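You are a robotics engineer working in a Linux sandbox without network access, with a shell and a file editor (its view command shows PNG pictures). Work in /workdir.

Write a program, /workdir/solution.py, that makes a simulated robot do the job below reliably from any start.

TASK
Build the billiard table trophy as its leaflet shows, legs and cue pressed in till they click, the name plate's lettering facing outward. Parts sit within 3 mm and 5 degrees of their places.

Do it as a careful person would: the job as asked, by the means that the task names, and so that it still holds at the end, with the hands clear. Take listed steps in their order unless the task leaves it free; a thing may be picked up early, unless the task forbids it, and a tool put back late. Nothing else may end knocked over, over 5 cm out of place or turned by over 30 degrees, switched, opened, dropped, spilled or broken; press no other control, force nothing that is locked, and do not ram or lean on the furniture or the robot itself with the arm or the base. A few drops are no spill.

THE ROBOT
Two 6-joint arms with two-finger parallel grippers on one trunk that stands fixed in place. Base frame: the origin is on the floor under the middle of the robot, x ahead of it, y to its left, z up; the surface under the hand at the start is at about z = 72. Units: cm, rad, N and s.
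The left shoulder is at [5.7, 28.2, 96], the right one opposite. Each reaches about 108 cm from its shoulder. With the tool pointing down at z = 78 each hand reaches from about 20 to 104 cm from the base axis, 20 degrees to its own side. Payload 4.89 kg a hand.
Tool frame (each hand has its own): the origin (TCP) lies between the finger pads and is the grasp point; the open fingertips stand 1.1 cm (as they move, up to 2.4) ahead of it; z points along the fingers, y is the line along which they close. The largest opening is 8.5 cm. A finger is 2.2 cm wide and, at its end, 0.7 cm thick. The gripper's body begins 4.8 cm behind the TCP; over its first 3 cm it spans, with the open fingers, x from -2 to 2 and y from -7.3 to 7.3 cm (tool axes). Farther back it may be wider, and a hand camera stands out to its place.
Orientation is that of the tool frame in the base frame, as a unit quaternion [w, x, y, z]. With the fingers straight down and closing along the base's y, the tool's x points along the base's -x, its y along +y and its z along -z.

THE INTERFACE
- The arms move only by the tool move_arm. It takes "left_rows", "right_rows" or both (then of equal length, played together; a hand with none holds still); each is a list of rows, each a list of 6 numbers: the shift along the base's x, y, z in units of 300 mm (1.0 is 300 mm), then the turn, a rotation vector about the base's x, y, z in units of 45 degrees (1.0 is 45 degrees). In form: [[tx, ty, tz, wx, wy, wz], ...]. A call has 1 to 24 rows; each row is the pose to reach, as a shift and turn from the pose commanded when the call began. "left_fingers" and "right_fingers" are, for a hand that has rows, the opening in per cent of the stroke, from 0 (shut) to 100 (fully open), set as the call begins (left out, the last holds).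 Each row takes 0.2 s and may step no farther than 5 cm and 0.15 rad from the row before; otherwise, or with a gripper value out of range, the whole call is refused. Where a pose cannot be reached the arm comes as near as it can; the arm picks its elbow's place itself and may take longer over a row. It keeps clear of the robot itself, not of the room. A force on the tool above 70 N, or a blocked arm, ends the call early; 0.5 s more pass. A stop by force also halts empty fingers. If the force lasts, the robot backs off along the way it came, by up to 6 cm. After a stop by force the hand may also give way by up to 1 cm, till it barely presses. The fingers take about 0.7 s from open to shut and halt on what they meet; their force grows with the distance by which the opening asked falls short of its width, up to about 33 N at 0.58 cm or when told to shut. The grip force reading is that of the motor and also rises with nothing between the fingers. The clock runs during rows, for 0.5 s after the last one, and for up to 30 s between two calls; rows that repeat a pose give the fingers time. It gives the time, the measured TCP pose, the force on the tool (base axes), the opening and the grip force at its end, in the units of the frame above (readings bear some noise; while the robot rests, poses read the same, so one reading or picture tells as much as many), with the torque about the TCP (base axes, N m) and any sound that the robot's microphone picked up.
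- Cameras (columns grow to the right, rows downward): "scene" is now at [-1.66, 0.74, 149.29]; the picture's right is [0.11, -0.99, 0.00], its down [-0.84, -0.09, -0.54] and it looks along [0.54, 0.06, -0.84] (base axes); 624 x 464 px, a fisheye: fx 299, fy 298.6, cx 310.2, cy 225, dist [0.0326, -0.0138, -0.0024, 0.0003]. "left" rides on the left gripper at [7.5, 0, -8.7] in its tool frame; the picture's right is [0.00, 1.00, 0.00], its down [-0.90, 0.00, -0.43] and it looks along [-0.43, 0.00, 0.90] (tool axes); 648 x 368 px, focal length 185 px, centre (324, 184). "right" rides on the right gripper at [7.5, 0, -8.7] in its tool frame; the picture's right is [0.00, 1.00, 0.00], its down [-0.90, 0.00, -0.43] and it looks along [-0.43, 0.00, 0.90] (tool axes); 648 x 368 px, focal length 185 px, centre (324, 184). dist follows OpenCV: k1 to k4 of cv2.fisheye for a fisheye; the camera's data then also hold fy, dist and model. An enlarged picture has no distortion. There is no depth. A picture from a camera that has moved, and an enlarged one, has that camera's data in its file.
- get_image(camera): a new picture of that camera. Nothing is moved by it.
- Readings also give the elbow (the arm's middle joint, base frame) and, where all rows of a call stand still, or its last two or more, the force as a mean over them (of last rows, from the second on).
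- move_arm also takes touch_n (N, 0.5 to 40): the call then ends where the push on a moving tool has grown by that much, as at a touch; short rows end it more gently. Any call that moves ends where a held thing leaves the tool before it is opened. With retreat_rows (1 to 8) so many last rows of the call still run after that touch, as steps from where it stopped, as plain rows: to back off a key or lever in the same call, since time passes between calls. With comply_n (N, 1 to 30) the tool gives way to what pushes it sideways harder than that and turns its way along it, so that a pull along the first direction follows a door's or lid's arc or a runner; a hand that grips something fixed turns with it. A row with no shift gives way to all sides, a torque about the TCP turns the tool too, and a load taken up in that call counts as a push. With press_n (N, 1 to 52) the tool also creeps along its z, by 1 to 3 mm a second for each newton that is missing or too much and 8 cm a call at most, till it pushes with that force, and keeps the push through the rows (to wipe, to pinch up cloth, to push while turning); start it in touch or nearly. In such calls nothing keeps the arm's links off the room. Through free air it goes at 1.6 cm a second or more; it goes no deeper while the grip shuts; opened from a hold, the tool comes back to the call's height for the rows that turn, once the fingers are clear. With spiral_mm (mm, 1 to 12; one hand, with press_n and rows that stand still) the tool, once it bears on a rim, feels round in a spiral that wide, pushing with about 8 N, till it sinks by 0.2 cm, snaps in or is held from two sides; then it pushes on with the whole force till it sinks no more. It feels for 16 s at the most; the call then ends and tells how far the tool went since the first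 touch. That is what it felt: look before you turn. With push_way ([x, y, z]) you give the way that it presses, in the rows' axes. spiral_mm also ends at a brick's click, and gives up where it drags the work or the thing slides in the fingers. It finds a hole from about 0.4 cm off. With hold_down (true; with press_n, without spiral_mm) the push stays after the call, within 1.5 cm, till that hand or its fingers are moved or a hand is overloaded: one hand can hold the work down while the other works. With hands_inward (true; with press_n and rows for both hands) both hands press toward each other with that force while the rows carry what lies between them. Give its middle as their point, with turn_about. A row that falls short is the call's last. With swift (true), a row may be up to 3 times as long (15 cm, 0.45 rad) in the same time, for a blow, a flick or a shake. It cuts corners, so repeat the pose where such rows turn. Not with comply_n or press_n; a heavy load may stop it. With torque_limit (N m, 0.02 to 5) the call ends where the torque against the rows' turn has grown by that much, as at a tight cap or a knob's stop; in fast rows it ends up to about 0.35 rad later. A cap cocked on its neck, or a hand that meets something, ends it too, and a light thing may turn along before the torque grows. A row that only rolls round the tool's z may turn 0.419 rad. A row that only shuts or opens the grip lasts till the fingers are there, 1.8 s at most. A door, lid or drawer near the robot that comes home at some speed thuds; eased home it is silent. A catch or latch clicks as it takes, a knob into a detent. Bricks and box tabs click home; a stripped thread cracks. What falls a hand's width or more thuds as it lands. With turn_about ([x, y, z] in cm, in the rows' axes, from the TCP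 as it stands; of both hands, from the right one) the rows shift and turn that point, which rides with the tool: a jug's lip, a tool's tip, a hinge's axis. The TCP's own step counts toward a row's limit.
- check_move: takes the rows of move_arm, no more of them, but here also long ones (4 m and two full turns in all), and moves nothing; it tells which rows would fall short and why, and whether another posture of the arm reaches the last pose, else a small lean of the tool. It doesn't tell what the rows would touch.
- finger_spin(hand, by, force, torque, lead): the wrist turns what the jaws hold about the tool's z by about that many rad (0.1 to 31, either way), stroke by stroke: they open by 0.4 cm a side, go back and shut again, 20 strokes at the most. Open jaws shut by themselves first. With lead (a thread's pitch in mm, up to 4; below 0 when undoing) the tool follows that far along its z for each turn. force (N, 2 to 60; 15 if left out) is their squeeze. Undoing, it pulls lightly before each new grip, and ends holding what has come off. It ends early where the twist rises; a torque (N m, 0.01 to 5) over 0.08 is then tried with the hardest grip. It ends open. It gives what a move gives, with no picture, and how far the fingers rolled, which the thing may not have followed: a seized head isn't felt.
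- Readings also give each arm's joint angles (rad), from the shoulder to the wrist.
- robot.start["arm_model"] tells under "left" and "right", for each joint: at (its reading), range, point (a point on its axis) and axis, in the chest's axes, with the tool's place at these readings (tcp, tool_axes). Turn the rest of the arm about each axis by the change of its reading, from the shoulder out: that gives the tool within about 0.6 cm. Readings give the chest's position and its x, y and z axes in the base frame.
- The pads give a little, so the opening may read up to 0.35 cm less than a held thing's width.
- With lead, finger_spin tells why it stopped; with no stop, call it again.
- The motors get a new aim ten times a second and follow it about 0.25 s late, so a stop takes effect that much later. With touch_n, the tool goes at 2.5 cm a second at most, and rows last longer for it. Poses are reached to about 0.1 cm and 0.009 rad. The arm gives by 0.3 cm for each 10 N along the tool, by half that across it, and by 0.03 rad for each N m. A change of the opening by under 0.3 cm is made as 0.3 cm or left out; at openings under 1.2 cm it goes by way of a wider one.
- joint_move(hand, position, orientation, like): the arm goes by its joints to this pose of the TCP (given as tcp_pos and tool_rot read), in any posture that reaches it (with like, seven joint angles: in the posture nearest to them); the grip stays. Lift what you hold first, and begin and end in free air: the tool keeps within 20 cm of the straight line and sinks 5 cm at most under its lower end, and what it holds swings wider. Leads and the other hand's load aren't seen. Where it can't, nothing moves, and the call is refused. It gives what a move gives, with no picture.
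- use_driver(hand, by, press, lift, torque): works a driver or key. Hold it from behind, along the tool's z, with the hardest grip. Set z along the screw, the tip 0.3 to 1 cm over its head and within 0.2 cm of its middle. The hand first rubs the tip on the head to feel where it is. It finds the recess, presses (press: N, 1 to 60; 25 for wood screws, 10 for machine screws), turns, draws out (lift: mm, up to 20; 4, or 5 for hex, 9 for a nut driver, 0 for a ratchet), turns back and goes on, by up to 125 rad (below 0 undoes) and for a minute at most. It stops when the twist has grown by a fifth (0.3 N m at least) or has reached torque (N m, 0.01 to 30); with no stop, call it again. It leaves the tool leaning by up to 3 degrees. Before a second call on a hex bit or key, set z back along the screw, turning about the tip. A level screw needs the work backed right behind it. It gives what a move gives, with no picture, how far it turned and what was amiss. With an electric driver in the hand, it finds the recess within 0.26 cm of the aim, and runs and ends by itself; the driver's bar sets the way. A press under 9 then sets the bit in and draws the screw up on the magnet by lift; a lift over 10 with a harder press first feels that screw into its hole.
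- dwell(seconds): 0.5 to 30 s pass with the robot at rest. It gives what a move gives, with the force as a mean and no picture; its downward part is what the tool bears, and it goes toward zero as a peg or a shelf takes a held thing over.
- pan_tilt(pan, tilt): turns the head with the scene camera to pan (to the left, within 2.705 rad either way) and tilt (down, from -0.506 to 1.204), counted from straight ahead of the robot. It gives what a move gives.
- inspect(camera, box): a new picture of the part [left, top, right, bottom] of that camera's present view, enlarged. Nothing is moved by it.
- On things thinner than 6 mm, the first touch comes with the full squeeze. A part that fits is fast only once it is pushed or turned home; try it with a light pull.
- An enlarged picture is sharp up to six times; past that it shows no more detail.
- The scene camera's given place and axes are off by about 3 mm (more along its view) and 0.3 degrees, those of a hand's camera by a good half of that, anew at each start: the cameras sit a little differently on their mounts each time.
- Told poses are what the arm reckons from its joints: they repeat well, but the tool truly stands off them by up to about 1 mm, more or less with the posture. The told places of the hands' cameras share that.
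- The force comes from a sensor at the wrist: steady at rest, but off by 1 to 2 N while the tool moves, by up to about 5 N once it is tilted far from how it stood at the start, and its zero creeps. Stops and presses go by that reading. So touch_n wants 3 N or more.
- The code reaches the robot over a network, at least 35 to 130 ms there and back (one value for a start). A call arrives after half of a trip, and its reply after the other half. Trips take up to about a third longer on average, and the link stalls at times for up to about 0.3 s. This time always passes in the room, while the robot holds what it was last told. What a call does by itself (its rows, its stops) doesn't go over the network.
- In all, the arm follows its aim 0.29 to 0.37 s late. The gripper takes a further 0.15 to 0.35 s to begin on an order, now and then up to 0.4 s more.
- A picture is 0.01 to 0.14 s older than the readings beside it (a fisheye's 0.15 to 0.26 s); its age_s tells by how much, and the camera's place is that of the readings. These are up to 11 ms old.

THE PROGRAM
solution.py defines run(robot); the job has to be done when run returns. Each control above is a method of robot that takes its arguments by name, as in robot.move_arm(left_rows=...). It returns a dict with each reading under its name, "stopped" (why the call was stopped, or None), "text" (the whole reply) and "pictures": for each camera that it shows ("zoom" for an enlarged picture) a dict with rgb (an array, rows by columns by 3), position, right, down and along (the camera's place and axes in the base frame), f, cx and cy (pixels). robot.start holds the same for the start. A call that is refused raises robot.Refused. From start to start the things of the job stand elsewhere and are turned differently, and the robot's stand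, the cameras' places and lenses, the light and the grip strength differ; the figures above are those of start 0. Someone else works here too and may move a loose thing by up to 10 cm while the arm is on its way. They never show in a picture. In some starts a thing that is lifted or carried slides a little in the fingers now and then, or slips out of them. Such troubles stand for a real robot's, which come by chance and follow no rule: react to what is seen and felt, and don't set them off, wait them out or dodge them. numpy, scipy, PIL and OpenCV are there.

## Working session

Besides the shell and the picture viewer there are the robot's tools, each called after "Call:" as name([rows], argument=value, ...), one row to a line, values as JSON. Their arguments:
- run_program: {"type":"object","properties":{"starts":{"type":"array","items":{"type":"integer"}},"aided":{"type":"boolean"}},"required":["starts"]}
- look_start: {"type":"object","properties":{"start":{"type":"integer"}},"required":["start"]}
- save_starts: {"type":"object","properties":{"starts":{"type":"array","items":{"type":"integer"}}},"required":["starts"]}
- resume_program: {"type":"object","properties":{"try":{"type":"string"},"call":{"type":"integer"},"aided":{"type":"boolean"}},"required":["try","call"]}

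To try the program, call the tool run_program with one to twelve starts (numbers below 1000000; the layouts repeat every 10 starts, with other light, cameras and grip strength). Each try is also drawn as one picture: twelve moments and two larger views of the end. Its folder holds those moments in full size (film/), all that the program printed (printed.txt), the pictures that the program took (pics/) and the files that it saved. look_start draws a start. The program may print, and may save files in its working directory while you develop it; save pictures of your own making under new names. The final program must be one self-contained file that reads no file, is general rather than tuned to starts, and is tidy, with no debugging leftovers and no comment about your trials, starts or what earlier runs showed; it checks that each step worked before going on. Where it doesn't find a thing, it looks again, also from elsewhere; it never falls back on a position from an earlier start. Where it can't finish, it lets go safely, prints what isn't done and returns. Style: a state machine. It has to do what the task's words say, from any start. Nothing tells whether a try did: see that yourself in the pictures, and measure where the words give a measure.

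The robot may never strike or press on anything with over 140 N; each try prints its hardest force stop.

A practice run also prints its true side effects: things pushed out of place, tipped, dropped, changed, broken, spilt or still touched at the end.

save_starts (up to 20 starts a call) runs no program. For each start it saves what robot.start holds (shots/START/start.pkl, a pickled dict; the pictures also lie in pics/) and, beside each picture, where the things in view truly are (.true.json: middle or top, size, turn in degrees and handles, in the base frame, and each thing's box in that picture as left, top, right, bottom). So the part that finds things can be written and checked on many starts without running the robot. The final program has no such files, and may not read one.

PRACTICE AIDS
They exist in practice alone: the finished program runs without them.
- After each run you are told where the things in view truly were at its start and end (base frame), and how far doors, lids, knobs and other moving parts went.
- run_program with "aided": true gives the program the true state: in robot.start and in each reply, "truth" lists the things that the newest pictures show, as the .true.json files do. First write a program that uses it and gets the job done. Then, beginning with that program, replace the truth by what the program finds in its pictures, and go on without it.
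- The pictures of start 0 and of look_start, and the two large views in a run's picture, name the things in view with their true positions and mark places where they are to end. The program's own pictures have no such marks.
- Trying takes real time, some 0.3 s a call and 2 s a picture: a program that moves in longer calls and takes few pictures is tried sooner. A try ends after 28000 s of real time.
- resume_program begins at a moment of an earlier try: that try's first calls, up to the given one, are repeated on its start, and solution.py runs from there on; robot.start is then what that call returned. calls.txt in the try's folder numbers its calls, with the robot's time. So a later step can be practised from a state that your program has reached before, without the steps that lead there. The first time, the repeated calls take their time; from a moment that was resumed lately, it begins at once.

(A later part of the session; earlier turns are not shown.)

```bash
cd /workdir; cat src/a_head.py src/b_shapes.py
```

```text
"""Builds the billiard table trophy with two arms.

Lengths are in cm and angles in rad.  A pose is a 4 x 4 matrix.  Every thing on the bench has a
small solid model; the models are found in the pictures by colour and fitted to the edges there,
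and the same models tell which grips and paths are free.
"""
from dataclasses import dataclass, field
from enum import Enum, auto
from functools import cached_property, lru_cache
from itertools import combinations, groupby, product, takewhile

import cv2
import numpy as np
from scipy.ndimage import maximum_filter1d
from scipy.optimize import least_squares, linprog
from scipy.spatial.transform import Rotation

BENCH_Z = 72.0
X, Y, Z = np.eye(3)
deg = np.radians
CLOCK, KEEP = [0, 0], [0]  # DBG
import time, pickle  # DBG
np.set_printoptions(precision=2, suppress=True, linewidth=200)  # DBG
def note(*a): open('log.txt', 'a').write('%3d %5.1f ' % (CLOCK[1], CLOCK[0]) + ' '.join('%.2f' % x if isinstance(x, (float, np.floating)) else ps(x) if getattr(x, 'shape', 0) == (4, 4) else str(x) for x in a) + '\n')  # DBG
def ps(T): return '(%.2f %.2f %.2f | %.1f %.1f %.1f)' % (*T[:3, 3], *Rotation.from_matrix(T[:3, :3]).as_euler('xyz', degrees=True))  # DBG


# ---------------------------------------------------------------------------- poses

def pose(place=(0, 0, 0), turn=(0, 0, 0)):
    """The pose with this place and this rotation vector."""
    T = np.eye(4)
    T[:3, :3] = Rotation.from_rotvec(turn).as_matrix()
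    T[:3, 3] = place
    return T


def flat(x, y, z, yaw=0.0):
    return pose((x, y, z), (0, 0, yaw))


def inv(T):
    out = np.eye(4)
    out[:3, :3] = T[:3, :3].T
    out[:3, 3] = -T[:3, :3].T @ T[:3, 3]
    return out


def carry(T, points):
    return np.asarray(points, float) @ T[:3, :3].T + T[:3, 3]


def turn_of(T):
    return Rotation.from_matrix(T[:3, :3]).as_rotvec()


def yaw_of(T):
    return np.arctan2(T[1, 0], T[0, 0])


def shifted(T, shift):
    return pose(shift) @ T


def raised(T, height):
    return shifted(T, height * Z)


def unit(v):
    v = np.asarray(v, float)
    return v / np.maximum(np.linalg.norm(v, axis=-1, keepdims=True), 1e-9)


def dot(a, b):
    return np.einsum('...k,...k->...', a, b)


def gap_between(A, B):
    """Distance and angle between two poses."""
    return np.linalg.norm(A[:3, 3] - B[:3, 3]), np.linalg.norm(turn_of(A @ inv(B)))


def change_between(A, B):
    """How far two poses differ, as the shift of a point some way out."""
    return np.dot(gap_between(A, B), [1, 8])


def frange(low, high, step):
    """Evenly spread values from low to high, no farther apart than step."""
    return np.linspace(low, high, int(np.ceil(abs(high - low) / step - 1e-9)) + 1)


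# ---------------------------------------------------------------------------- solid models

BENCH, BLUE, WOOD, BLACK, BRASS, PALE, RED, IVORY, GREEN, WINE, MAPLE = range(11)
BOX, ROUND, SPHERE = range(3)


class Solids:
    """Boxes, cylinders and spheres, kept in arrays for distances and lines of sight."""

    def __init__(self, poses=(), halves=(), kinds=()):
        self.poses = np.reshape(poses, (-1, 4, 4))
        self.halves = np.reshape(halves, (-1, 3))
        self.kinds = np.asarray(kinds, int)

    def __add__(self, other):
        return Solids(np.concatenate([self.poses, other.poses]), np.vstack([self.halves, other.halves]),
                      np.concatenate([self.kinds, other.kinds]))

    def at(self, T):
        return Solids(T @ self.poses, self.halves, self.kinds)

    def only(self, keep):
        return Solids(self.poses[keep], self.halves[keep], self.kinds[keep])

    def local(self, points):
        return (points[None] - self.poses[:, None, :3, 3]) @ self.poses[:, :3, :3]

    def distances(self, points):
        """Signed distance of each point (columns) from each solid (rows)."""
        q = np.abs(self.local(points))
        turned, ball = self.kinds == ROUND, self.kinds == SPHERE
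        q[turned, :, 0], q[turned, :, 1] = np.hypot(q[turned, :, 0], q[turned, :, 1]), -99
        q[ball, :, 0], q[ball, :, 1:] = np.linalg.norm(q[ball], axis=2), -99
        q -= self.halves[:, None]
        inside = np.minimum(np.maximum(np.maximum(q[..., 0], q[..., 1]), q[..., 2]), 0)
        np.maximum(q, 0, out=q)
        return np.sqrt(dot(q, q)) + inside

    @cached_property
    def bounds(self):
        extent = np.einsum('nij,nj->ni', np.abs(self.poses[:, :3, :3]), self.halves)
        return self.poses[:, :3, 3] - extent, self.poses[:, :3, 3] + extent

    def clearance(self, balls, most=2.0):
        """The least room between the solids and the balls (rows of middle and radius), up to most."""
        points, reach = balls[:, :3], balls[:, 3:] + most
        low, high = self.bounds
        some = np.flatnonzero(np.all((low < (points + reach).max(0)) & (high > (points - reach).min(0)), axis=1))
        close = np.ones((len(some), len(points)), bool)
        for k in range(3):
            close &= (low[some, k, None] < points[:, k] + reach[:, 0]) & (high[some, k, None] > points[:, k] - reach[:, 0])
        if not close.any():
            return most
        balls = balls[close.any(0)]
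        return min(most, (self.only(some[close.any(1)]).distances(balls[:, :3]) - balls[:, 3]).min())

    def near(self, point, reach):
        return self.only(self.distances(np.array([point]))[:, 0] < reach)

    def hide(self, points, eye, shrink=0.05):
        """Which of the points are hidden from the eye."""
        start = self.local(points)
        ray = self.local(eye[None]) - start + 1e-9
        half = self.halves[:, None] - shrink
        a, b = (-half - start) / ray, (half - start) / ray
        enter, leave = np.minimum(a, b).max(2), np.maximum(a, b).min(2)
        for kind, axes in ((ROUND, 2), (SPHERE, 3)):
            k = self.kinds == kind
            s, r = start[k, :, :axes], ray[k, :, :axes]
            middle = -dot(s, r) / dot(r, r)
            chord = middle ** 2 - (dot(s, s) - half[k, :, 0] ** 2) / dot(r, r)
            chord = np.sign(chord) * np.sqrt(np.abs(chord))
            enter[k], leave[k] = np.maximum(enter[k], middle - chord), np.minimum(leave[k], middle + chord)
        return (np.maximum(enter, 0) < np.minimum(leave, 1)).any(0)


class Shape:
    """A thing's model: its solids, the edges that a camera can see, and points of its skin.

    A row of `edges` holds a point, the edge's direction, the normals of the two faces that meet
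    there and their colour.  A row of `skin` holds a point, its normal and its colour.
    """

    def __init__(self, spacing=0.3):
        self.spacing = spacing
        self.solids = Solids()
        self.edges = np.zeros((0, 13))
        self.skin = np.zeros((0, 7))
        self.cones = np.zeros((0, 6))
        self.radius = None

    @staticmethod
    def rows(points, *columns):
        return np.hstack([points] + [np.broadcast_to(c, (len(points), np.shape(c)[-1])) for c in columns])

    def add_edges(self, points, along, normal_a, normal_b, colour):
        self.edges = np.vstack([self.edges, self.rows(points, along, normal_a, normal_b, [colour])])

    def add_skin(self, points, normal, colour):
        self.skin = np.vstack([self.skin, self.rows(points, normal, [colour])])

    def middles(self, half, step):
        count = max(1, int(round(2 * half / step)))
        return ((np.arange(count) + 0.5) / count * 2 - 1) * half

    def box(self, xs, ys, zs, colour, frame=np.eye(4), solid=True):
        low, high = np.transpose([xs, ys, zs])
        T, half = frame @ pose((low + high) / 2), (high - low) / 2
        axes, middle = T[:3, :3].T, T[:3, 3]
        for i, j, k in ((0, 1, 2), (1, 2, 0), (2, 0, 1)):
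            line = middle + self.middles(half[i], self.spacing)[:, None] * axes[i]
            for a in (-1, 1):
                for b in (-1, 1):
                    points = line + a * half[j] * axes[j] + b * half[k] * axes[k]
                    self.add_edges(points, axes[i], a * axes[j], b * axes[k], colour)
            u, v = np.meshgrid(self.middles(half[j], 2 * self.spacing), self.middles(half[k], 2 * self.spacing))
            face = middle + u.reshape(-1, 1) * axes[j] + v.reshape(-1, 1) * axes[k]
            for a in (-1, 1):
                self.add_skin(face + a * half[i] * axes[i], a * axes[i], colour)
        if solid:
            self.solids += Solids(T, half, [BOX])
        return self

    def ring(self, radius):
        angles = self.middles(np.pi, min(0.55, self.spacing / radius))
        return np.column_stack([np.cos(angles), np.sin(angles), 0 * angles])

    def lathe(self, x, y, profile, colour):
        """A turned body on an upright axis; the profile lists (z, radius) from below."""
        foot = np.array([x, y, 0.0])
        slopes = [(r1 - r0) / (z1 - z0) for (z0, r0), (z1, r1) in zip(profile, profile[1:])]
        for i, (z, r) in enumerate(profile):
            out = self.ring(r)
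            below = unit(out - slopes[i - 1] * Z) if i else -Z + 0 * out
            above = unit(out - slopes[i] * Z) if i < len(slopes) else Z + 0 * out
            if above[0, 2] > below[0, 2]:
                self.add_edges(foot + z * Z + r * out, np.cross(Z, out), below, above, colour)
        for (z0, r0), (z1, r1), slope in zip(profile, profile[1:], slopes):
            for z in (z0 + z1) / 2 + self.middles((z1 - z0) / 2, self.spacing):
                r = r0 + slope * (z - z0)
                out = self.ring(r)[::2]
                self.cones = np.vstack([self.cones, (x, y, z, r, slope, colour)])
                self.add_skin(foot + z * Z + r * out, unit(out - slope * Z), colour)
            count = int(abs(r1 - r0) / 0.16) + 1
            for share in (np.arange(count) + 0.5) / count:
                r = r0 + (r1 - r0) * share
                self.solids += Solids(pose((x, y, z0 + (z1 - z0) * share)), (r, r, (z1 - z0) / 2 / count), [ROUND])
        return self

    def spot(self, x, y, z, radius, colour):
        """A hole or a dot in a face of this colour that looks up."""
        out, middle = self.ring(radius), np.array([x, y, z])
        self.add_edges(middle + radius * out, np.cross(Z, out), Z, Z - 0.01 * out, colour)
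        self.skin = self.skin[np.linalg.norm(self.skin[:, :3] - middle, axis=1) > radius + 0.1]
        return self

    def slot(self, y, z, half_length, half_width, colour):
        line = np.array([0, y, z]) + self.middles(half_length, self.spacing)[:, None] * X
        for side in (-1, 1):
            self.add_edges(line + side * half_width * Y, X, Z, Z - 0.01 * side * Y, colour)
            self.add_edges(np.array([[side * half_length, y, z]]), Y, Z, Z - 0.01 * side * X, colour)
        self.skin = self.skin[np.linalg.norm(self.skin[:, None, :3] - line, axis=2).min(1) > half_width + 0.1]
        return self

    def sphere(self, radius, colour):
        self.radius, self.colour = radius, colour
        self.solids += Solids(np.eye(4), [radius] * 3, [SPHERE])
        for z in self.middles(1, 0.25):
            out = self.ring(1)[::2] * np.sqrt(1 - z * z) + z * Z
            self.add_skin(radius * out, out, colour)
        poles = np.vstack([np.eye(3), -np.eye(3)])
        self.add_skin(radius * poles, poles, colour)
        return self

    def add(self, other, T):
        """Takes in another model, standing upright at this pose."""
        for name, ways in (('edges', (3, 6, 9)), ('skin', (3,)), ('cones', ())):
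            rows = getattr(other, name).copy()
            rows[:, :3] = carry(T, rows[:, :3])
            for k in ways:
                rows[:, k:k + 3] = rows[:, k:k + 3] @ T[:3, :3].T
            setattr(self, name, np.vstack([getattr(self, name), rows]))
        self.solids += other.solids.at(T)
        return self

    def done(self):
        """Drops the edges and skin that lie in seams."""
        point, a, b = self.edges[:, :3], self.edges[:, 6:9], self.edges[:, 9:12]
        boxes = self.solids.only(self.solids.kinds == BOX)
        if len(boxes.kinds):
            seam = [boxes.distances(point + 0.05 * side).min(0) < -0.01 for side in (a - b, b - a, a + b)]
            self.edges = self.edges[~np.any(seam, 0)]
            self.skin = self.skin[boxes.distances(self.skin[:, :3] + 0.05 * self.skin[:, 3:6]).min(0) > 0]
        self.points = np.vstack([self.skin[:, :3], self.edges[::2, :3]])
        self.low, self.high = self.points.min(0), self.points.max(0)
        self.middle, self.long = (self.low + self.high) / 2, np.argmax(self.high - self.low)
        self.size = np.linalg.norm(self.points - self.middle, axis=1).max()
        return self

    def outline(self, eye):
        """The edges as seen from the eye: rows of point, direction, outward way, colour, weight."""
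        if self.radius:
            distance, toward = np.linalg.norm(eye), unit(eye)
            u = unit(np.cross(toward, [0.3, 0.5, 0.1]))
            out = self.ring(2) @ np.array([u, np.cross(toward, u), toward])
            share = self.radius / distance
            points = self.radius * (share * toward + np.sqrt(1 - share ** 2) * out)
            return self.rows(points, np.cross(toward, out), out, [self.colour], [1])
        point, along, a, b, colour = np.split(self.edges, [3, 6, 9, 12], axis=1)
        sight = unit(eye - point)
        face_a, face_b, sharp = dot(a, sight), dot(b, sight), dot(a, b)
        front, back = np.maximum(face_a, face_b), np.minimum(face_a, face_b)
        marking, crease = sharp > 0.9999, back > 0.05
        weight = np.where(marking, front > 0.2, np.where(crease, 0.3 * (sharp < 0.5), front > 0.0))
        outward = np.where(marking[:, None], unit(b - a), a + b)
        found = [self.rows(point, along, outward, colour, weight[:, None])[weight > 0]]
        x, y, z, r, slope, colour = self.cones.T
        cosine = (r + slope * (eye[2] - z)) / (np.hypot(eye[0] - x, eye[1] - y) + 1e-9)
        for side in (-1, 1):
            angle = np.arctan2(eye[1] - y, eye[0] - x) + side * np.arccos(np.clip(cosine, -1, 1))
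            out = np.column_stack([np.cos(angle), np.sin(angle), 0 * angle])
            points = np.column_stack([x, y, z]) + r[:, None] * out
            rows = self.rows(points, unit(Z + slope[:, None] * out), out, colour[:, None], [1])
            found.append(rows[np.abs(cosine) < 0.98])
        return np.vstack(found)


def pin(top, foot):
    return [(foot, 0.295), (top - 0.15, 0.295), (top, 0.18)]


def both(half):
    return -half, half


def plinth_shape():
    shape = Shape(0.4).box(both(12), both(8.2), (0, PLINTH_TOP), PALE)
    for x, y in LEG_HOLES + [CUE_HOLE]:
        shape.spot(x, y, PLINTH_TOP, 0.6, PALE)
    return shape.slot(SLOT_Y, PLINTH_TOP, 4.05, 0.19, PALE).done()


def holder_shape():
    shape = Shape(0.4).box(both(7.18), both(13.48), (0, HOLDER_TOP), PALE)
    for x, y in HOLDER_LEG_HOLES + HOLDER_BALL_HOLES:
        shape.spot(x, y, HOLDER_TOP, 0.7, PALE)
    return shape.done()


def leg_shape():
    body = [(1.2, 1.07), (1.56, 1.095), (1.92, 0.835), (2.7, 0.915), (3.65, 1.13), (LEG_SHOULDER, 1.14)]
    shape = Shape(0.2).lathe(0, 0, [(0, 0.455), (0.16, 0.58), (1.2, 0.58)], WOOD).lathe(0, 0, body, WOOD)
    return shape.lathe(0, 0, pin(6.2, LEG_SHOULDER), BRASS).done()


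def beam_shape():
    shape = Shape().box(both(8.98), both(0.9), (0, BEAM_TOP), BLACK)
    for side in (-1, 1):
        shape.spot(6.6 * side, 0, BEAM_TOP, 0.36, BLACK).lathe(8.2 * side, 0, pin(3.8, BEAM_TOP), BRASS)
    return shape.lathe(0, 0, pin(2.35, BEAM_TOP), BRASS).done()


def slate_shape(half_width, pin_x, ball_hole):
    shape = Shape().box(both(half_width), both(5.3), (0, 0.9), BLUE).spot(*ball_hole, 0.9, 0.7, BLUE)
    return shape.spot(pin_x, 4.4, 0.9, 0.36, BLUE).spot(pin_x, -4.4, 0.9, 0.36, BLUE).done()


def rail_shape(lower, upper, half_width, cushion, holes, dots):
    """A rail along x with its cushion toward +y."""
    shape = Shape(0.25).box(both(lower), both(half_width), (0, 0.7), WOOD)
    shape.box(both(upper), both(half_width), (0.7, 1.4), WOOD)
    shape.box(both(cushion), (half_width, half_width + 0.4), (0.35, 1.27), BLUE)
    for x in both(holes):
        shape.spot(x, 0, 1.4 if upper > lower else 0.7, 0.36, WOOD)
    for x in dots:
        shape.spot(x, 0, 1.4, 0.12, WOOD)
    return shape.done()


def cue_shape():
    shape = Shape().lathe(0, 0, [(0, 0.455), (0.16, 0.58), (1.2, 0.58)], BRASS).lathe(0, 0, [(1.2, 0.75), (1.5, 0.75)], BRASS)
    shape.lathe(0, 0, [(1.5, 0.59), (6.75, 0.54)], WINE).lathe(0, 0, [(6.75, 0.54), (13.6, 0.25)], MAPLE)
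    return shape.lathe(0, 0, [(13.6, 0.25), (14.1, 0.25)], PALE).lathe(0, 0, [(14.1, 0.24), (14.3, 0.24)], BLUE).done()


def bead_shape(colour):
    return Shape().lathe(0, 0, [(0, 1.4), (0.45, 1.77), (1.35, 1.77), (1.8, 1.4)], colour).spot(0, 0, 1.8, 0.45, colour).done()


def bar_shape():
    shape = Shape(0.5).box(both(9.47), both(2.89), (0, 1.42), WOOD)
    for x in (-6.1, 0, 6.1):
        shape.spot(x, 0, 1.42, 0.36, WOOD)
    return shape.done()


def abacus_shape():
    shape = Shape(0.6).box(both(12), both(4.5), (0, 0.8), PALE).box(both(9.4), both(2.9), (0.8, 2.2), WOOD)
    for x in (-6.1, 0, 6.1):
        shape.lathe(x, 0, [(2.2, 0.35), (19, 0.35)], BENCH)
    return shape.done()


PLINTH_TOP, HOLDER_TOP, LEG_SHOULDER, BEAM_TOP = 2.6, 1.8, 5.2, 1.6
LEG_HOLES = [(-6.6, 5.8), (6.6, 5.8), (-6.6, -3.0), (6.6, -3.0)]
CUE_HOLE, SLOT_Y = (10.4, -6.2), -6.4
HOLDER_LEG_HOLES = [(-3, -11), (3, -11), (-3, -5), (3, -5)]
HOLDER_BALL_HOLES = [(-5.2, 1), (0, 1), (5.2, 1)]

BALLS = ('white ball', 'red ball', 'yellow ball')
TURNED = ('leg', 'cue')
ONE_WAY_UP = ('beam', 'short rail', 'long rail', 'plate')
SHAPES = {
    'plinth': plinth_shape(),
    'holder': holder_shape(),
    'leg': leg_shape(),
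    'beam': beam_shape(),
    'middle slate': slate_shape(2.88, 0, (0, 0)),
    'end slate': slate_shape(2.98, 2.2, (-1.0, -1.4)),
    'short rail': rail_shape(5.29, 3.39, 0.78, 2.99, 4.4, 1.7 * np.arange(-1, 2)),
    'long rail': rail_shape(7.29, 8.99, 0.88, 6.83, 8.2, 1.8 * np.arange(-3, 4)),
    'white ball': Shape().sphere(1.1, IVORY).done(),
    'red ball': Shape().sphere(1.1, RED).done(),
    'yellow ball': Shape().sphere(1.1, BRASS).done(),
    'plate': Shape(0.25).box(both(3.98), both(0.16), (0, 3.78), BRASS).done(),
    'cue': cue_shape(),
    'leaflet': Shape(1.0).box(both(21), (0, 0.3), (0, 29.7), PALE, pose((0, 0, 0.2), (-deg(30), 0, 0))).done(),
    'score board': Shape(0.6).box(both(9.0), both(2.4), (0, 1.95), PALE).box(both(7.7), both(0.2), (1.95, 16.3), GREEN).done(),
    'abacus': abacus_shape(),
    'bar': bar_shape(),
    'nut': Shape().lathe(0, 0, [(0, 1.39), (1, 1.39)], BRASS).spot(0, 0, 1, 0.35, BRASS).done(),
    'white bead': bead_shape(IVORY),
    'red bead': bead_shape(RED),
    'yellow bead': bead_shape(BRASS),
}
```

```bash
cd /workdir; cat src/c_vision.py
```

```text
# ---------------------------------------------------------------------------- pictures

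COLOUR_MODEL = np.array([
    # colour, share, then mean and spread of log(red/green), log(blue/green) and log(green), the bench's being 0
    (BENCH, 0.87, -0.01, 0.01, 0.05, 0.03, 0.05, 0.10),
    (BENCH, 0.13, 0.08, -0.21, -0.18, 0.04, 0.10, 0.13),
    (BLUE, 0.51, -1.12, 0.77, -0.38, 0.14, 0.05, 0.14),
    (BLUE, 0.25, -0.85, 0.65, -0.33, 0.11, 0.05, 0.12),
    (BLUE, 0.24, -0.58, 0.61, -1.16, 0.30, 0.15, 0.41),
    (WOOD, 0.24, 0.26, -0.19, -0.81, 0.05, 0.14, 0.25),
    (WOOD, 0.21, 0.36, -0.58, -0.99, 0.05, 0.25, 0.25),
    (WOOD, 0.18, 0.45, -1.37, -1.25, 0.05, 0.29, 0.29),
    (WOOD, 0.17, 0.12, 0.04, -0.51, 0.06, 0.09, 0.20),
    (WOOD, 0.12, -0.06, 0.20, -0.09, 0.06, 0.06, 0.19),
    (WOOD, 0.08, 0.52, -0.73, -2.02, 0.09, 0.23, 0.25),
    (BLACK, 0.54, -0.05, 0.15, -0.90, 0.04, 0.06, 0.33),
    (BLACK, 0.36, 0.31, -0.69, -1.97, 0.06, 0.12, 0.24),
    (BLACK, 0.10, 0.17, -0.45, -1.43, 0.06, 0.23, 0.30),
    (BRASS, 0.40, 0.14, -1.29, -0.56, 0.04, 0.37, 0.28),
    (BRASS, 0.29, 0.26, -2.13, -0.51, 0.07, 0.47, 0.21),
    (BRASS, 0.21, 0.05, -0.40, -0.26, 0.05, 0.22, 0.34),
    (BRASS, 0.10, 0.29, -1.00, -1.26, 0.08, 0.48, 0.40),
    (PALE, 0.77, -0.17, 0.25, 0.18, 0.03, 0.05, 0.14),
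    (PALE, 0.16, 0.09, -0.23, -0.67, 0.06, 0.20, 0.28),
    (PALE, 0.07, -0.12, 0.16, -0.79, 0.04, 0.07, 0.40),
    (RED, 0.67, 1.61, -0.82, -1.95, 0.39, 0.48, 0.35),
    (RED, 0.33, 0.87, -0.44, -1.09, 0.24, 0.54, 0.34),
    (IVORY, 0.72, -0.14, 0.20, 0.16, 0.04, 0.06, 0.15),
    (IVORY, 0.28, 0.00, -0.04, -0.30, 0.09, 0.19, 0.24),
    (GREEN, 1.00, -0.70, -0.42, -1.60, 0.15, 0.15, 0.30),
])


def colour_table():
    """For each step of red/green, blue/green and brightness, how likely each colour is."""
    steps = np.stack(np.meshgrid(*[np.arange(n) for n in COLOUR_STEPS], indexing='ij'), -1)
    features = (steps / COLOUR_SCALE + COLOUR_LOW).astype(np.float32)
    table = np.zeros(COLOUR_STEPS + (MAPLE + 1,), np.float32)
    for colour, share, *figures in COLOUR_MODEL:
        off = (features - figures[:3]) / figures[3:]
        table[..., int(colour)] += share ** 0.5 / np.prod(figures[3:]) * (1 + dot(off, off) / 9) ** -4.5
    table[..., WINE] = table[..., [RED, WOOD]].max(-1)          # lacquer looks paler from a low angle
    table[..., MAPLE] = table[..., [BENCH, BRASS]].max(-1)
    return (table / table.max(-1, keepdims=True)) ** 0.4


COLOUR_STEPS, COLOUR_SCALE, COLOUR_LOW = (100, 72, 24), np.array([36, 22, 6.5]), np.array([-1.3, -2.1, -3.0])
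COLOUR_TABLE = colour_table()


def bench_colour(rgb):
    """The colour that the bench has in a picture; all other colours are judged against it."""
    pixels = rgb.reshape(-1, 3) + 4.0
    red, blue = np.log(pixels[:, 0] / pixels[:, 1]), np.log(pixels[:, 2] / pixels[:, 1])
    like = (red > 0.1) & (red < 0.45) & (blue > -0.7) & (blue < -0.15) & (pixels[:, 1] > 90)
    return np.median(pixels[like], axis=0) - 4 if like.sum() > 500 else np.array([185.0, 145.0, 100.0])


def merged(tiles, focal):
    """One picture made of several enlarged parts of the same view."""
    spans = [(np.array([[0, 0], t['rgb'].shape[1::-1]]) - [t['cx'], t['cy']]) * focal / t['f'] for t in tiles]
    low, high = np.floor(np.min(spans, axis=(0, 1))), np.ceil(np.max(spans, axis=(0, 1)))
    size = tuple((high - low).astype(int))
    rgb = np.zeros(size[::-1] + (3,), np.uint8)
    for tile, span in zip(tiles, spans):
        scale = focal / tile['f']
        warp = np.column_stack([scale * np.eye(2), span[0] - low + (scale - 1) / 2])
        cv2.warpAffine(tile['rgb'], warp, size, rgb, cv2.INTER_LINEAR, cv2.BORDER_TRANSPARENT)
    return dict(tiles[0], rgb=rgb, f=focal, cx=-low[0], cy=-low[1])


class View:
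    """A pinhole picture and the pose of its camera (x right, y down, z along the view)."""

    def __init__(self, picture, bench, correction=np.eye(4), blockers=Solids()):
        axes = np.column_stack([picture[name] for name in ('right', 'down', 'along')])
        self.told = pose(picture['position'], Rotation.from_matrix(axes).as_rotvec())
        self.camera = self.told @ correction
        self.focal = picture['f']
        self.centre = np.array([picture['cx'], picture['cy']]) - 0.5
        self.image = cv2.GaussianBlur(picture['rgb'].astype(np.float32), (0, 0), 0.8)
        self.size = np.array(self.image.shape[1::-1])
        self.bench, self.blockers = bench, blockers
        self.id = CLOCK[1]  # DBG

    @cached_property
    def cells(self):
        """Each pixel's row in the table of colours."""
        red, green, blue = cv2.split(np.log(cv2.blur(self.image, (3, 3)) / self.bench.astype(np.float32) + 0.04))
        index = 0
        for feature, low, scale, steps in zip((red - green, blue - green, green), COLOUR_LOW, COLOUR_SCALE, COLOUR_STEPS):
            index = index * steps + np.clip(np.rint((feature - low) * scale), 0, steps - 1).astype(np.int32)
        return index

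    def spots(self, pixels):
        return tuple(np.clip(np.rint(pixels[..., k]), 0, self.size[k] - 1).astype(int) for k in (1, 0))

    def match(self, points, colour):
        """How well the picture shows this colour at these points, from 0 to 1."""
        return self.match_at(self.project(points), colour)

    def match_at(self, pixels, colour):
        return COLOUR_TABLE.reshape(-1, MAPLE + 1)[self.cells[self.spots(pixels)], colour] * self.shows(pixels, 0)

    def contrast(self, points, others):
        step = self.image[self.spots(self.project(points))] - self.image[self.spots(self.project(others))]
        return np.minimum(np.sqrt(dot(step, step)) / 50, 1)

    @property
    def eye(self):
        return self.camera[:3, 3]

    def project(self, points):
        q = (points - self.eye) @ self.camera[:3, :3]
        return self.centre + self.focal * q[..., :2] / np.maximum(q[..., 2:], 0.5)

    def shows(self, pixels, margin=3):
        return np.all((pixels > margin) & (pixels < self.size - 1 - margin), axis=-1)

    def on_level(self, pixel, z):
        ray = self.camera[:3, :3] @ np.append((np.asarray(pixel) - self.centre) / self.focal, 1)
        return self.eye + ray * (z - self.eye[2]) / ray[2]

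    def sample(self, image, pixels):
        pixels = pixels.astype(np.float32)
        return cv2.remap(image, pixels[..., 0], pixels[..., 1], cv2.INTER_LINEAR, borderMode=cv2.BORDER_REPLICATE)


@dataclass
class Fit:
    """A model's fitted pose, the shares of its edges that are found there and in sight, and where they were found."""
    pose: np.ndarray
    quality: float = 0.0
    seen: float = 0.0
    marks: list = field(default_factory=list)


class EdgeSearch:
    """The edges of a model at one pose, and how sharply the pictures change across each of them."""
    STEP = 0.5
    BIAS = 0.5          # px by which blur moves the sharpest edge toward its dark side

    def __init__(self, shape, T, views, blockers, frame, reach):
        parts = [self.gather(shape, T, view, blockers, frame) for view in views]
        self.views, self.parts = views, parts
        self.rates = np.vstack([p['rates'] for p in parts])
        self.weight = np.concatenate([p['weight'] for p in parts])
        self.whole = max(p['whole'] for p in parts)
        self.count = len(self.weight)
        if self.count:
            self.spread = np.linalg.norm(self.rates * reach, axis=1)
            half = int(np.clip(2.5 * np.percentile(self.spread, 90) + 5, 6, 90) / self.STEP)
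            self.offsets = np.arange(-half, half + 1) * self.STEP
            profiles = [self.profiles(view, part) for view, part in zip(views, parts) if len(part['weight'])]
            self.strength, self.lean, self.suited = np.concatenate(profiles, axis=1)

    @staticmethod
    def gather(shape, T, view, blockers, frame):
        eye = carry(inv(T), view.eye)
        rows = shape.outline(eye)
        if not shape.radius:
            rows = rows[~shape.solids.hide(rows[:, :3] + 0.12 * unit(eye - rows[:, :3]), eye)]
        whole = rows[:, 10].sum()
        points = carry(T, rows[:, :3])
        keep = view.shows(view.project(points), 5)
        beside = points + 0.1 * unit(rows[:, 6:9]) @ T[:3, :3].T
        keep[keep] = ~(blockers + view.blockers).hide(beside[keep] + 0.05 * unit(view.eye - points[keep]), view.eye, 0)
        rows, points = rows[keep], points[keep]
        pixels = view.project(points)
        along, outward = (view.project(points + 0.01 * rows[:, k:k + 3] @ T[:3, :3].T) - pixels for k in (3, 6))
        normal = unit(along)[:, ::-1] * [1, -1]
        normal *= np.where(dot(normal, outward) < 0, -1, 1)[:, None]
        pull = np.column_stack([dot(normal, view.project(points + 0.01 * axis) - pixels) * 100 for axis in np.eye(3)])
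        rates = np.hstack([pull @ frame[:3, :3], np.cross(points - frame[:3, 3], pull) @ frame[:3, :3]])
        return dict(points=points, pixels=pixels, normal=normal, rates=rates, colour=rows[:, 9].astype(int),
                    weight=rows[:, 10], plain=rows[:, 10] < 1, whole=whole)

    def profiles(self, view, part):
        normal = part['normal'][:, None]
        line = part['pixels'][:, None] + self.offsets[None, :, None] * normal
        across = normal[..., ::-1] * [1, -1]
        colours = sum(view.sample(view.image, line + k * across) for k in (-1.5, 0, 1.5)) / 3
        change, lean = np.zeros((2,) + line.shape[:2])
        change[:, 2:-2] = np.linalg.norm(colours[:, 4:] - colours[:, :-4], axis=2)
        light = colours.sum(2) + 15
        lean[:, 4:-4] = (light[:, :-8] - light[:, 8:]) / (light[:, :-8] + light[:, 8:])
        own = view.match_at(line, part['colour'][:, None])
        suited = (0.3 + 0.7 * np.roll(own, 6, axis=1)) * (1 - 0.35 * np.roll(own, -6, axis=1))
        return change / (change + 18) * view.shows(line, 1), lean, np.where(part['plain'][:, None], 1, suited)

    def scores(self, steps, slack):
        """How well each of these changes of the pose puts the model's edges on those of the pictures."""
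        width = max(1, int(round(slack / self.STEP)))
        table = cv2.blur(maximum_filter1d(self.strength * self.suited, width + 1, axis=1), (width | 1, 1))
        index = np.rint(steps @ self.rates.T / self.STEP).astype(int) + len(self.offsets) // 2
        return table[np.arange(self.count), np.clip(index, 0, len(self.offsets) - 1)] @ self.weight

    def best_step(self, reach, rng):
        """A search by chance over the changes of pose, narrowed round the best ones."""
        centres, width = np.zeros((1, 6)), 1.0
        spread = np.median(self.spread)
        while True:
            count = 2500 if width == 1 else 800
            steps = np.vstack([centres, centres[rng.integers(len(centres), size=count)]
                               + rng.normal(size=(count, 6)) * reach * width])
            score = self.scores(steps, 0.35 * width * spread) / self.weight.sum()
            score -= 0.004 * np.sum((steps / reach) ** 2, axis=1)
            centres = steps[np.argsort(-score)[:12]]
            if width * spread < 1.5:
                return centres[0]
            width *= 0.45

    def nearest(self, step, window):
        """For each edge, the offset and strength of the best mark near where this step puts it."""
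        s, rows = self.strength, np.arange(self.count)
        peak = np.zeros(s.shape, bool)
        peak[:, 1:-1] = (s[:, 1:-1] >= s[:, :-2]) & (s[:, 1:-1] > s[:, 2:])
        merit = peak * s * np.exp(-0.5 * ((self.offsets - (self.rates @ step)[:, None]) / window) ** 2)
        k = np.clip(merit.argmax(1), 1, s.shape[1] - 2)
        left, middle, right = s[rows, k - 1], s[rows, k], s[rows, k + 1]
        fine = np.clip((left - right) / np.minimum(2 * (left - 2 * middle + right), -1e-9), -0.5, 0.5)
        return self.offsets[k] + fine * self.STEP - self.BIAS * self.lean[rows, k], middle * (merit.max(1) > 0)


def fit_shape(shape, guess, views, sigma, blockers=Solids(), frame=None, rounds=3):
    """Fits a model to the pictures, starting from a guess.

    sigma tells how far off the guess may be, along and about the axes of frame.
    """
    if frame is None:
        frame = pose(carry(guess, shape.middle))
    sigma = np.maximum(sigma, 1e-5)
    rng = np.random.default_rng(0)
    total = np.zeros(6)

    def moved(change):
        return frame @ pose(change[:3], change[3:]) @ inv(frame) @ guess

    for turn in range(rounds):
        reach = sigma * (1, 0.25, 0.0)[min(turn, 2)] + 1e-6
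        edges = EdgeSearch(shape, moved(total), views, blockers, frame @ pose(total[:3]), reach)
        if edges.count < 8:
            return Fit(guess)
        step = edges.best_step(reach, rng) if turn < 2 else np.zeros(6)
        for window in (3.0, 2.0, 1.5, 1.2):
            offsets, strength = edges.nearest(step, window)
            for _ in range(2):
                miss = offsets - edges.rates @ step
                weight = edges.weight * np.clip(strength / 0.6, 0, 1) ** 2 / (1 + (2 * miss / window) ** 2) ** 2
                trust = weight / (0.5 ** 2 * max(1, weight.sum() / 60))
                pull = edges.rates.T * trust
                if shape.radius:        # a ball's outline swells or shrinks with the light, so its size tells little
                    pull -= np.outer(pull.sum(1), trust) / (trust.sum() + 1)
                    miss -= np.clip(np.median(miss), -1.5, 1.5)
                normal = pull @ edges.rates + np.diag(sigma ** -2)
                step = np.linalg.solve(normal, pull @ offsets - total / sigma ** 2)
        total += step
    found = np.clip((strength - 0.2) / 0.25, 0, 1) * np.exp(-0.5 * (miss / 1.3) ** 2)
    marks, first = [], 0
    for part in edges.parts:
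        rows = slice(first, first + len(part['weight']))
        marks.append((carry(inv(moved(total - step)), part['points']), part['pixels'] + offsets[rows, None] * part['normal'],
                      part['normal'], weight[rows]))
        first = rows.stop
    seen = min(1.0, edges.weight.sum() / edges.whole)
    if views[0].focal != 1400: pickle.dump(dict(call=CLOCK[1], views=[(v.id, v.camera, v.bench, vars(v.blockers)) for v in views], kind=next((k for k, s in SHAPES.items() if s is shape), getattr(shape, 'tag', '?')), guess=guess, pose=moved(total), sigma=sigma, frame=frame, blockers=vars(blockers)), open('fits.pkl', 'ab')) if KEEP[0] else 0  # DBG
    return Fit(moved(total), found @ edges.weight / edges.weight.sum(), seen, marks)


def camera_error(views, fits):
    """How a hand's camera truly sits, and the plinth's pose, from the plinth's edges in several views."""
    start = fits[0].pose
    sigma = np.array([0.2] * 3 + [0.004] * 3 + [1, 1, 0.05, 0.002, 0.002, 0.1] + [0.03] * 3 * len(views))
    start = flat(*start[:2, 3], BENCH_Z, yaw_of(start))

    def misses(values):
        error, plinth, drifts = pose(*values[:6].reshape(2, 3)), start @ pose(*values[6:12].reshape(2, 3)), values[12:].reshape(-1, 3)
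        rows = [values / sigma]
        for view, fit, drift in zip(views, fits, drifts):
            points, pixels, normals, weights = fit.marks[0]
            view.camera = shifted(view.told, drift) @ error
            rows.append(dot(view.project(carry(plinth, points)) - pixels, normals) * np.sqrt(60 * weights / weights.sum()) / 0.5)
        return np.concatenate(rows)

    values = least_squares(misses, 0 * sigma, x_scale=sigma).x
    note('  drifts', values[12:], 'cost', np.sum(misses(values) ** 2))  # DBG
    return pose(*values[:6].reshape(2, 3)), start @ pose(*values[6:12].reshape(2, 3))
```

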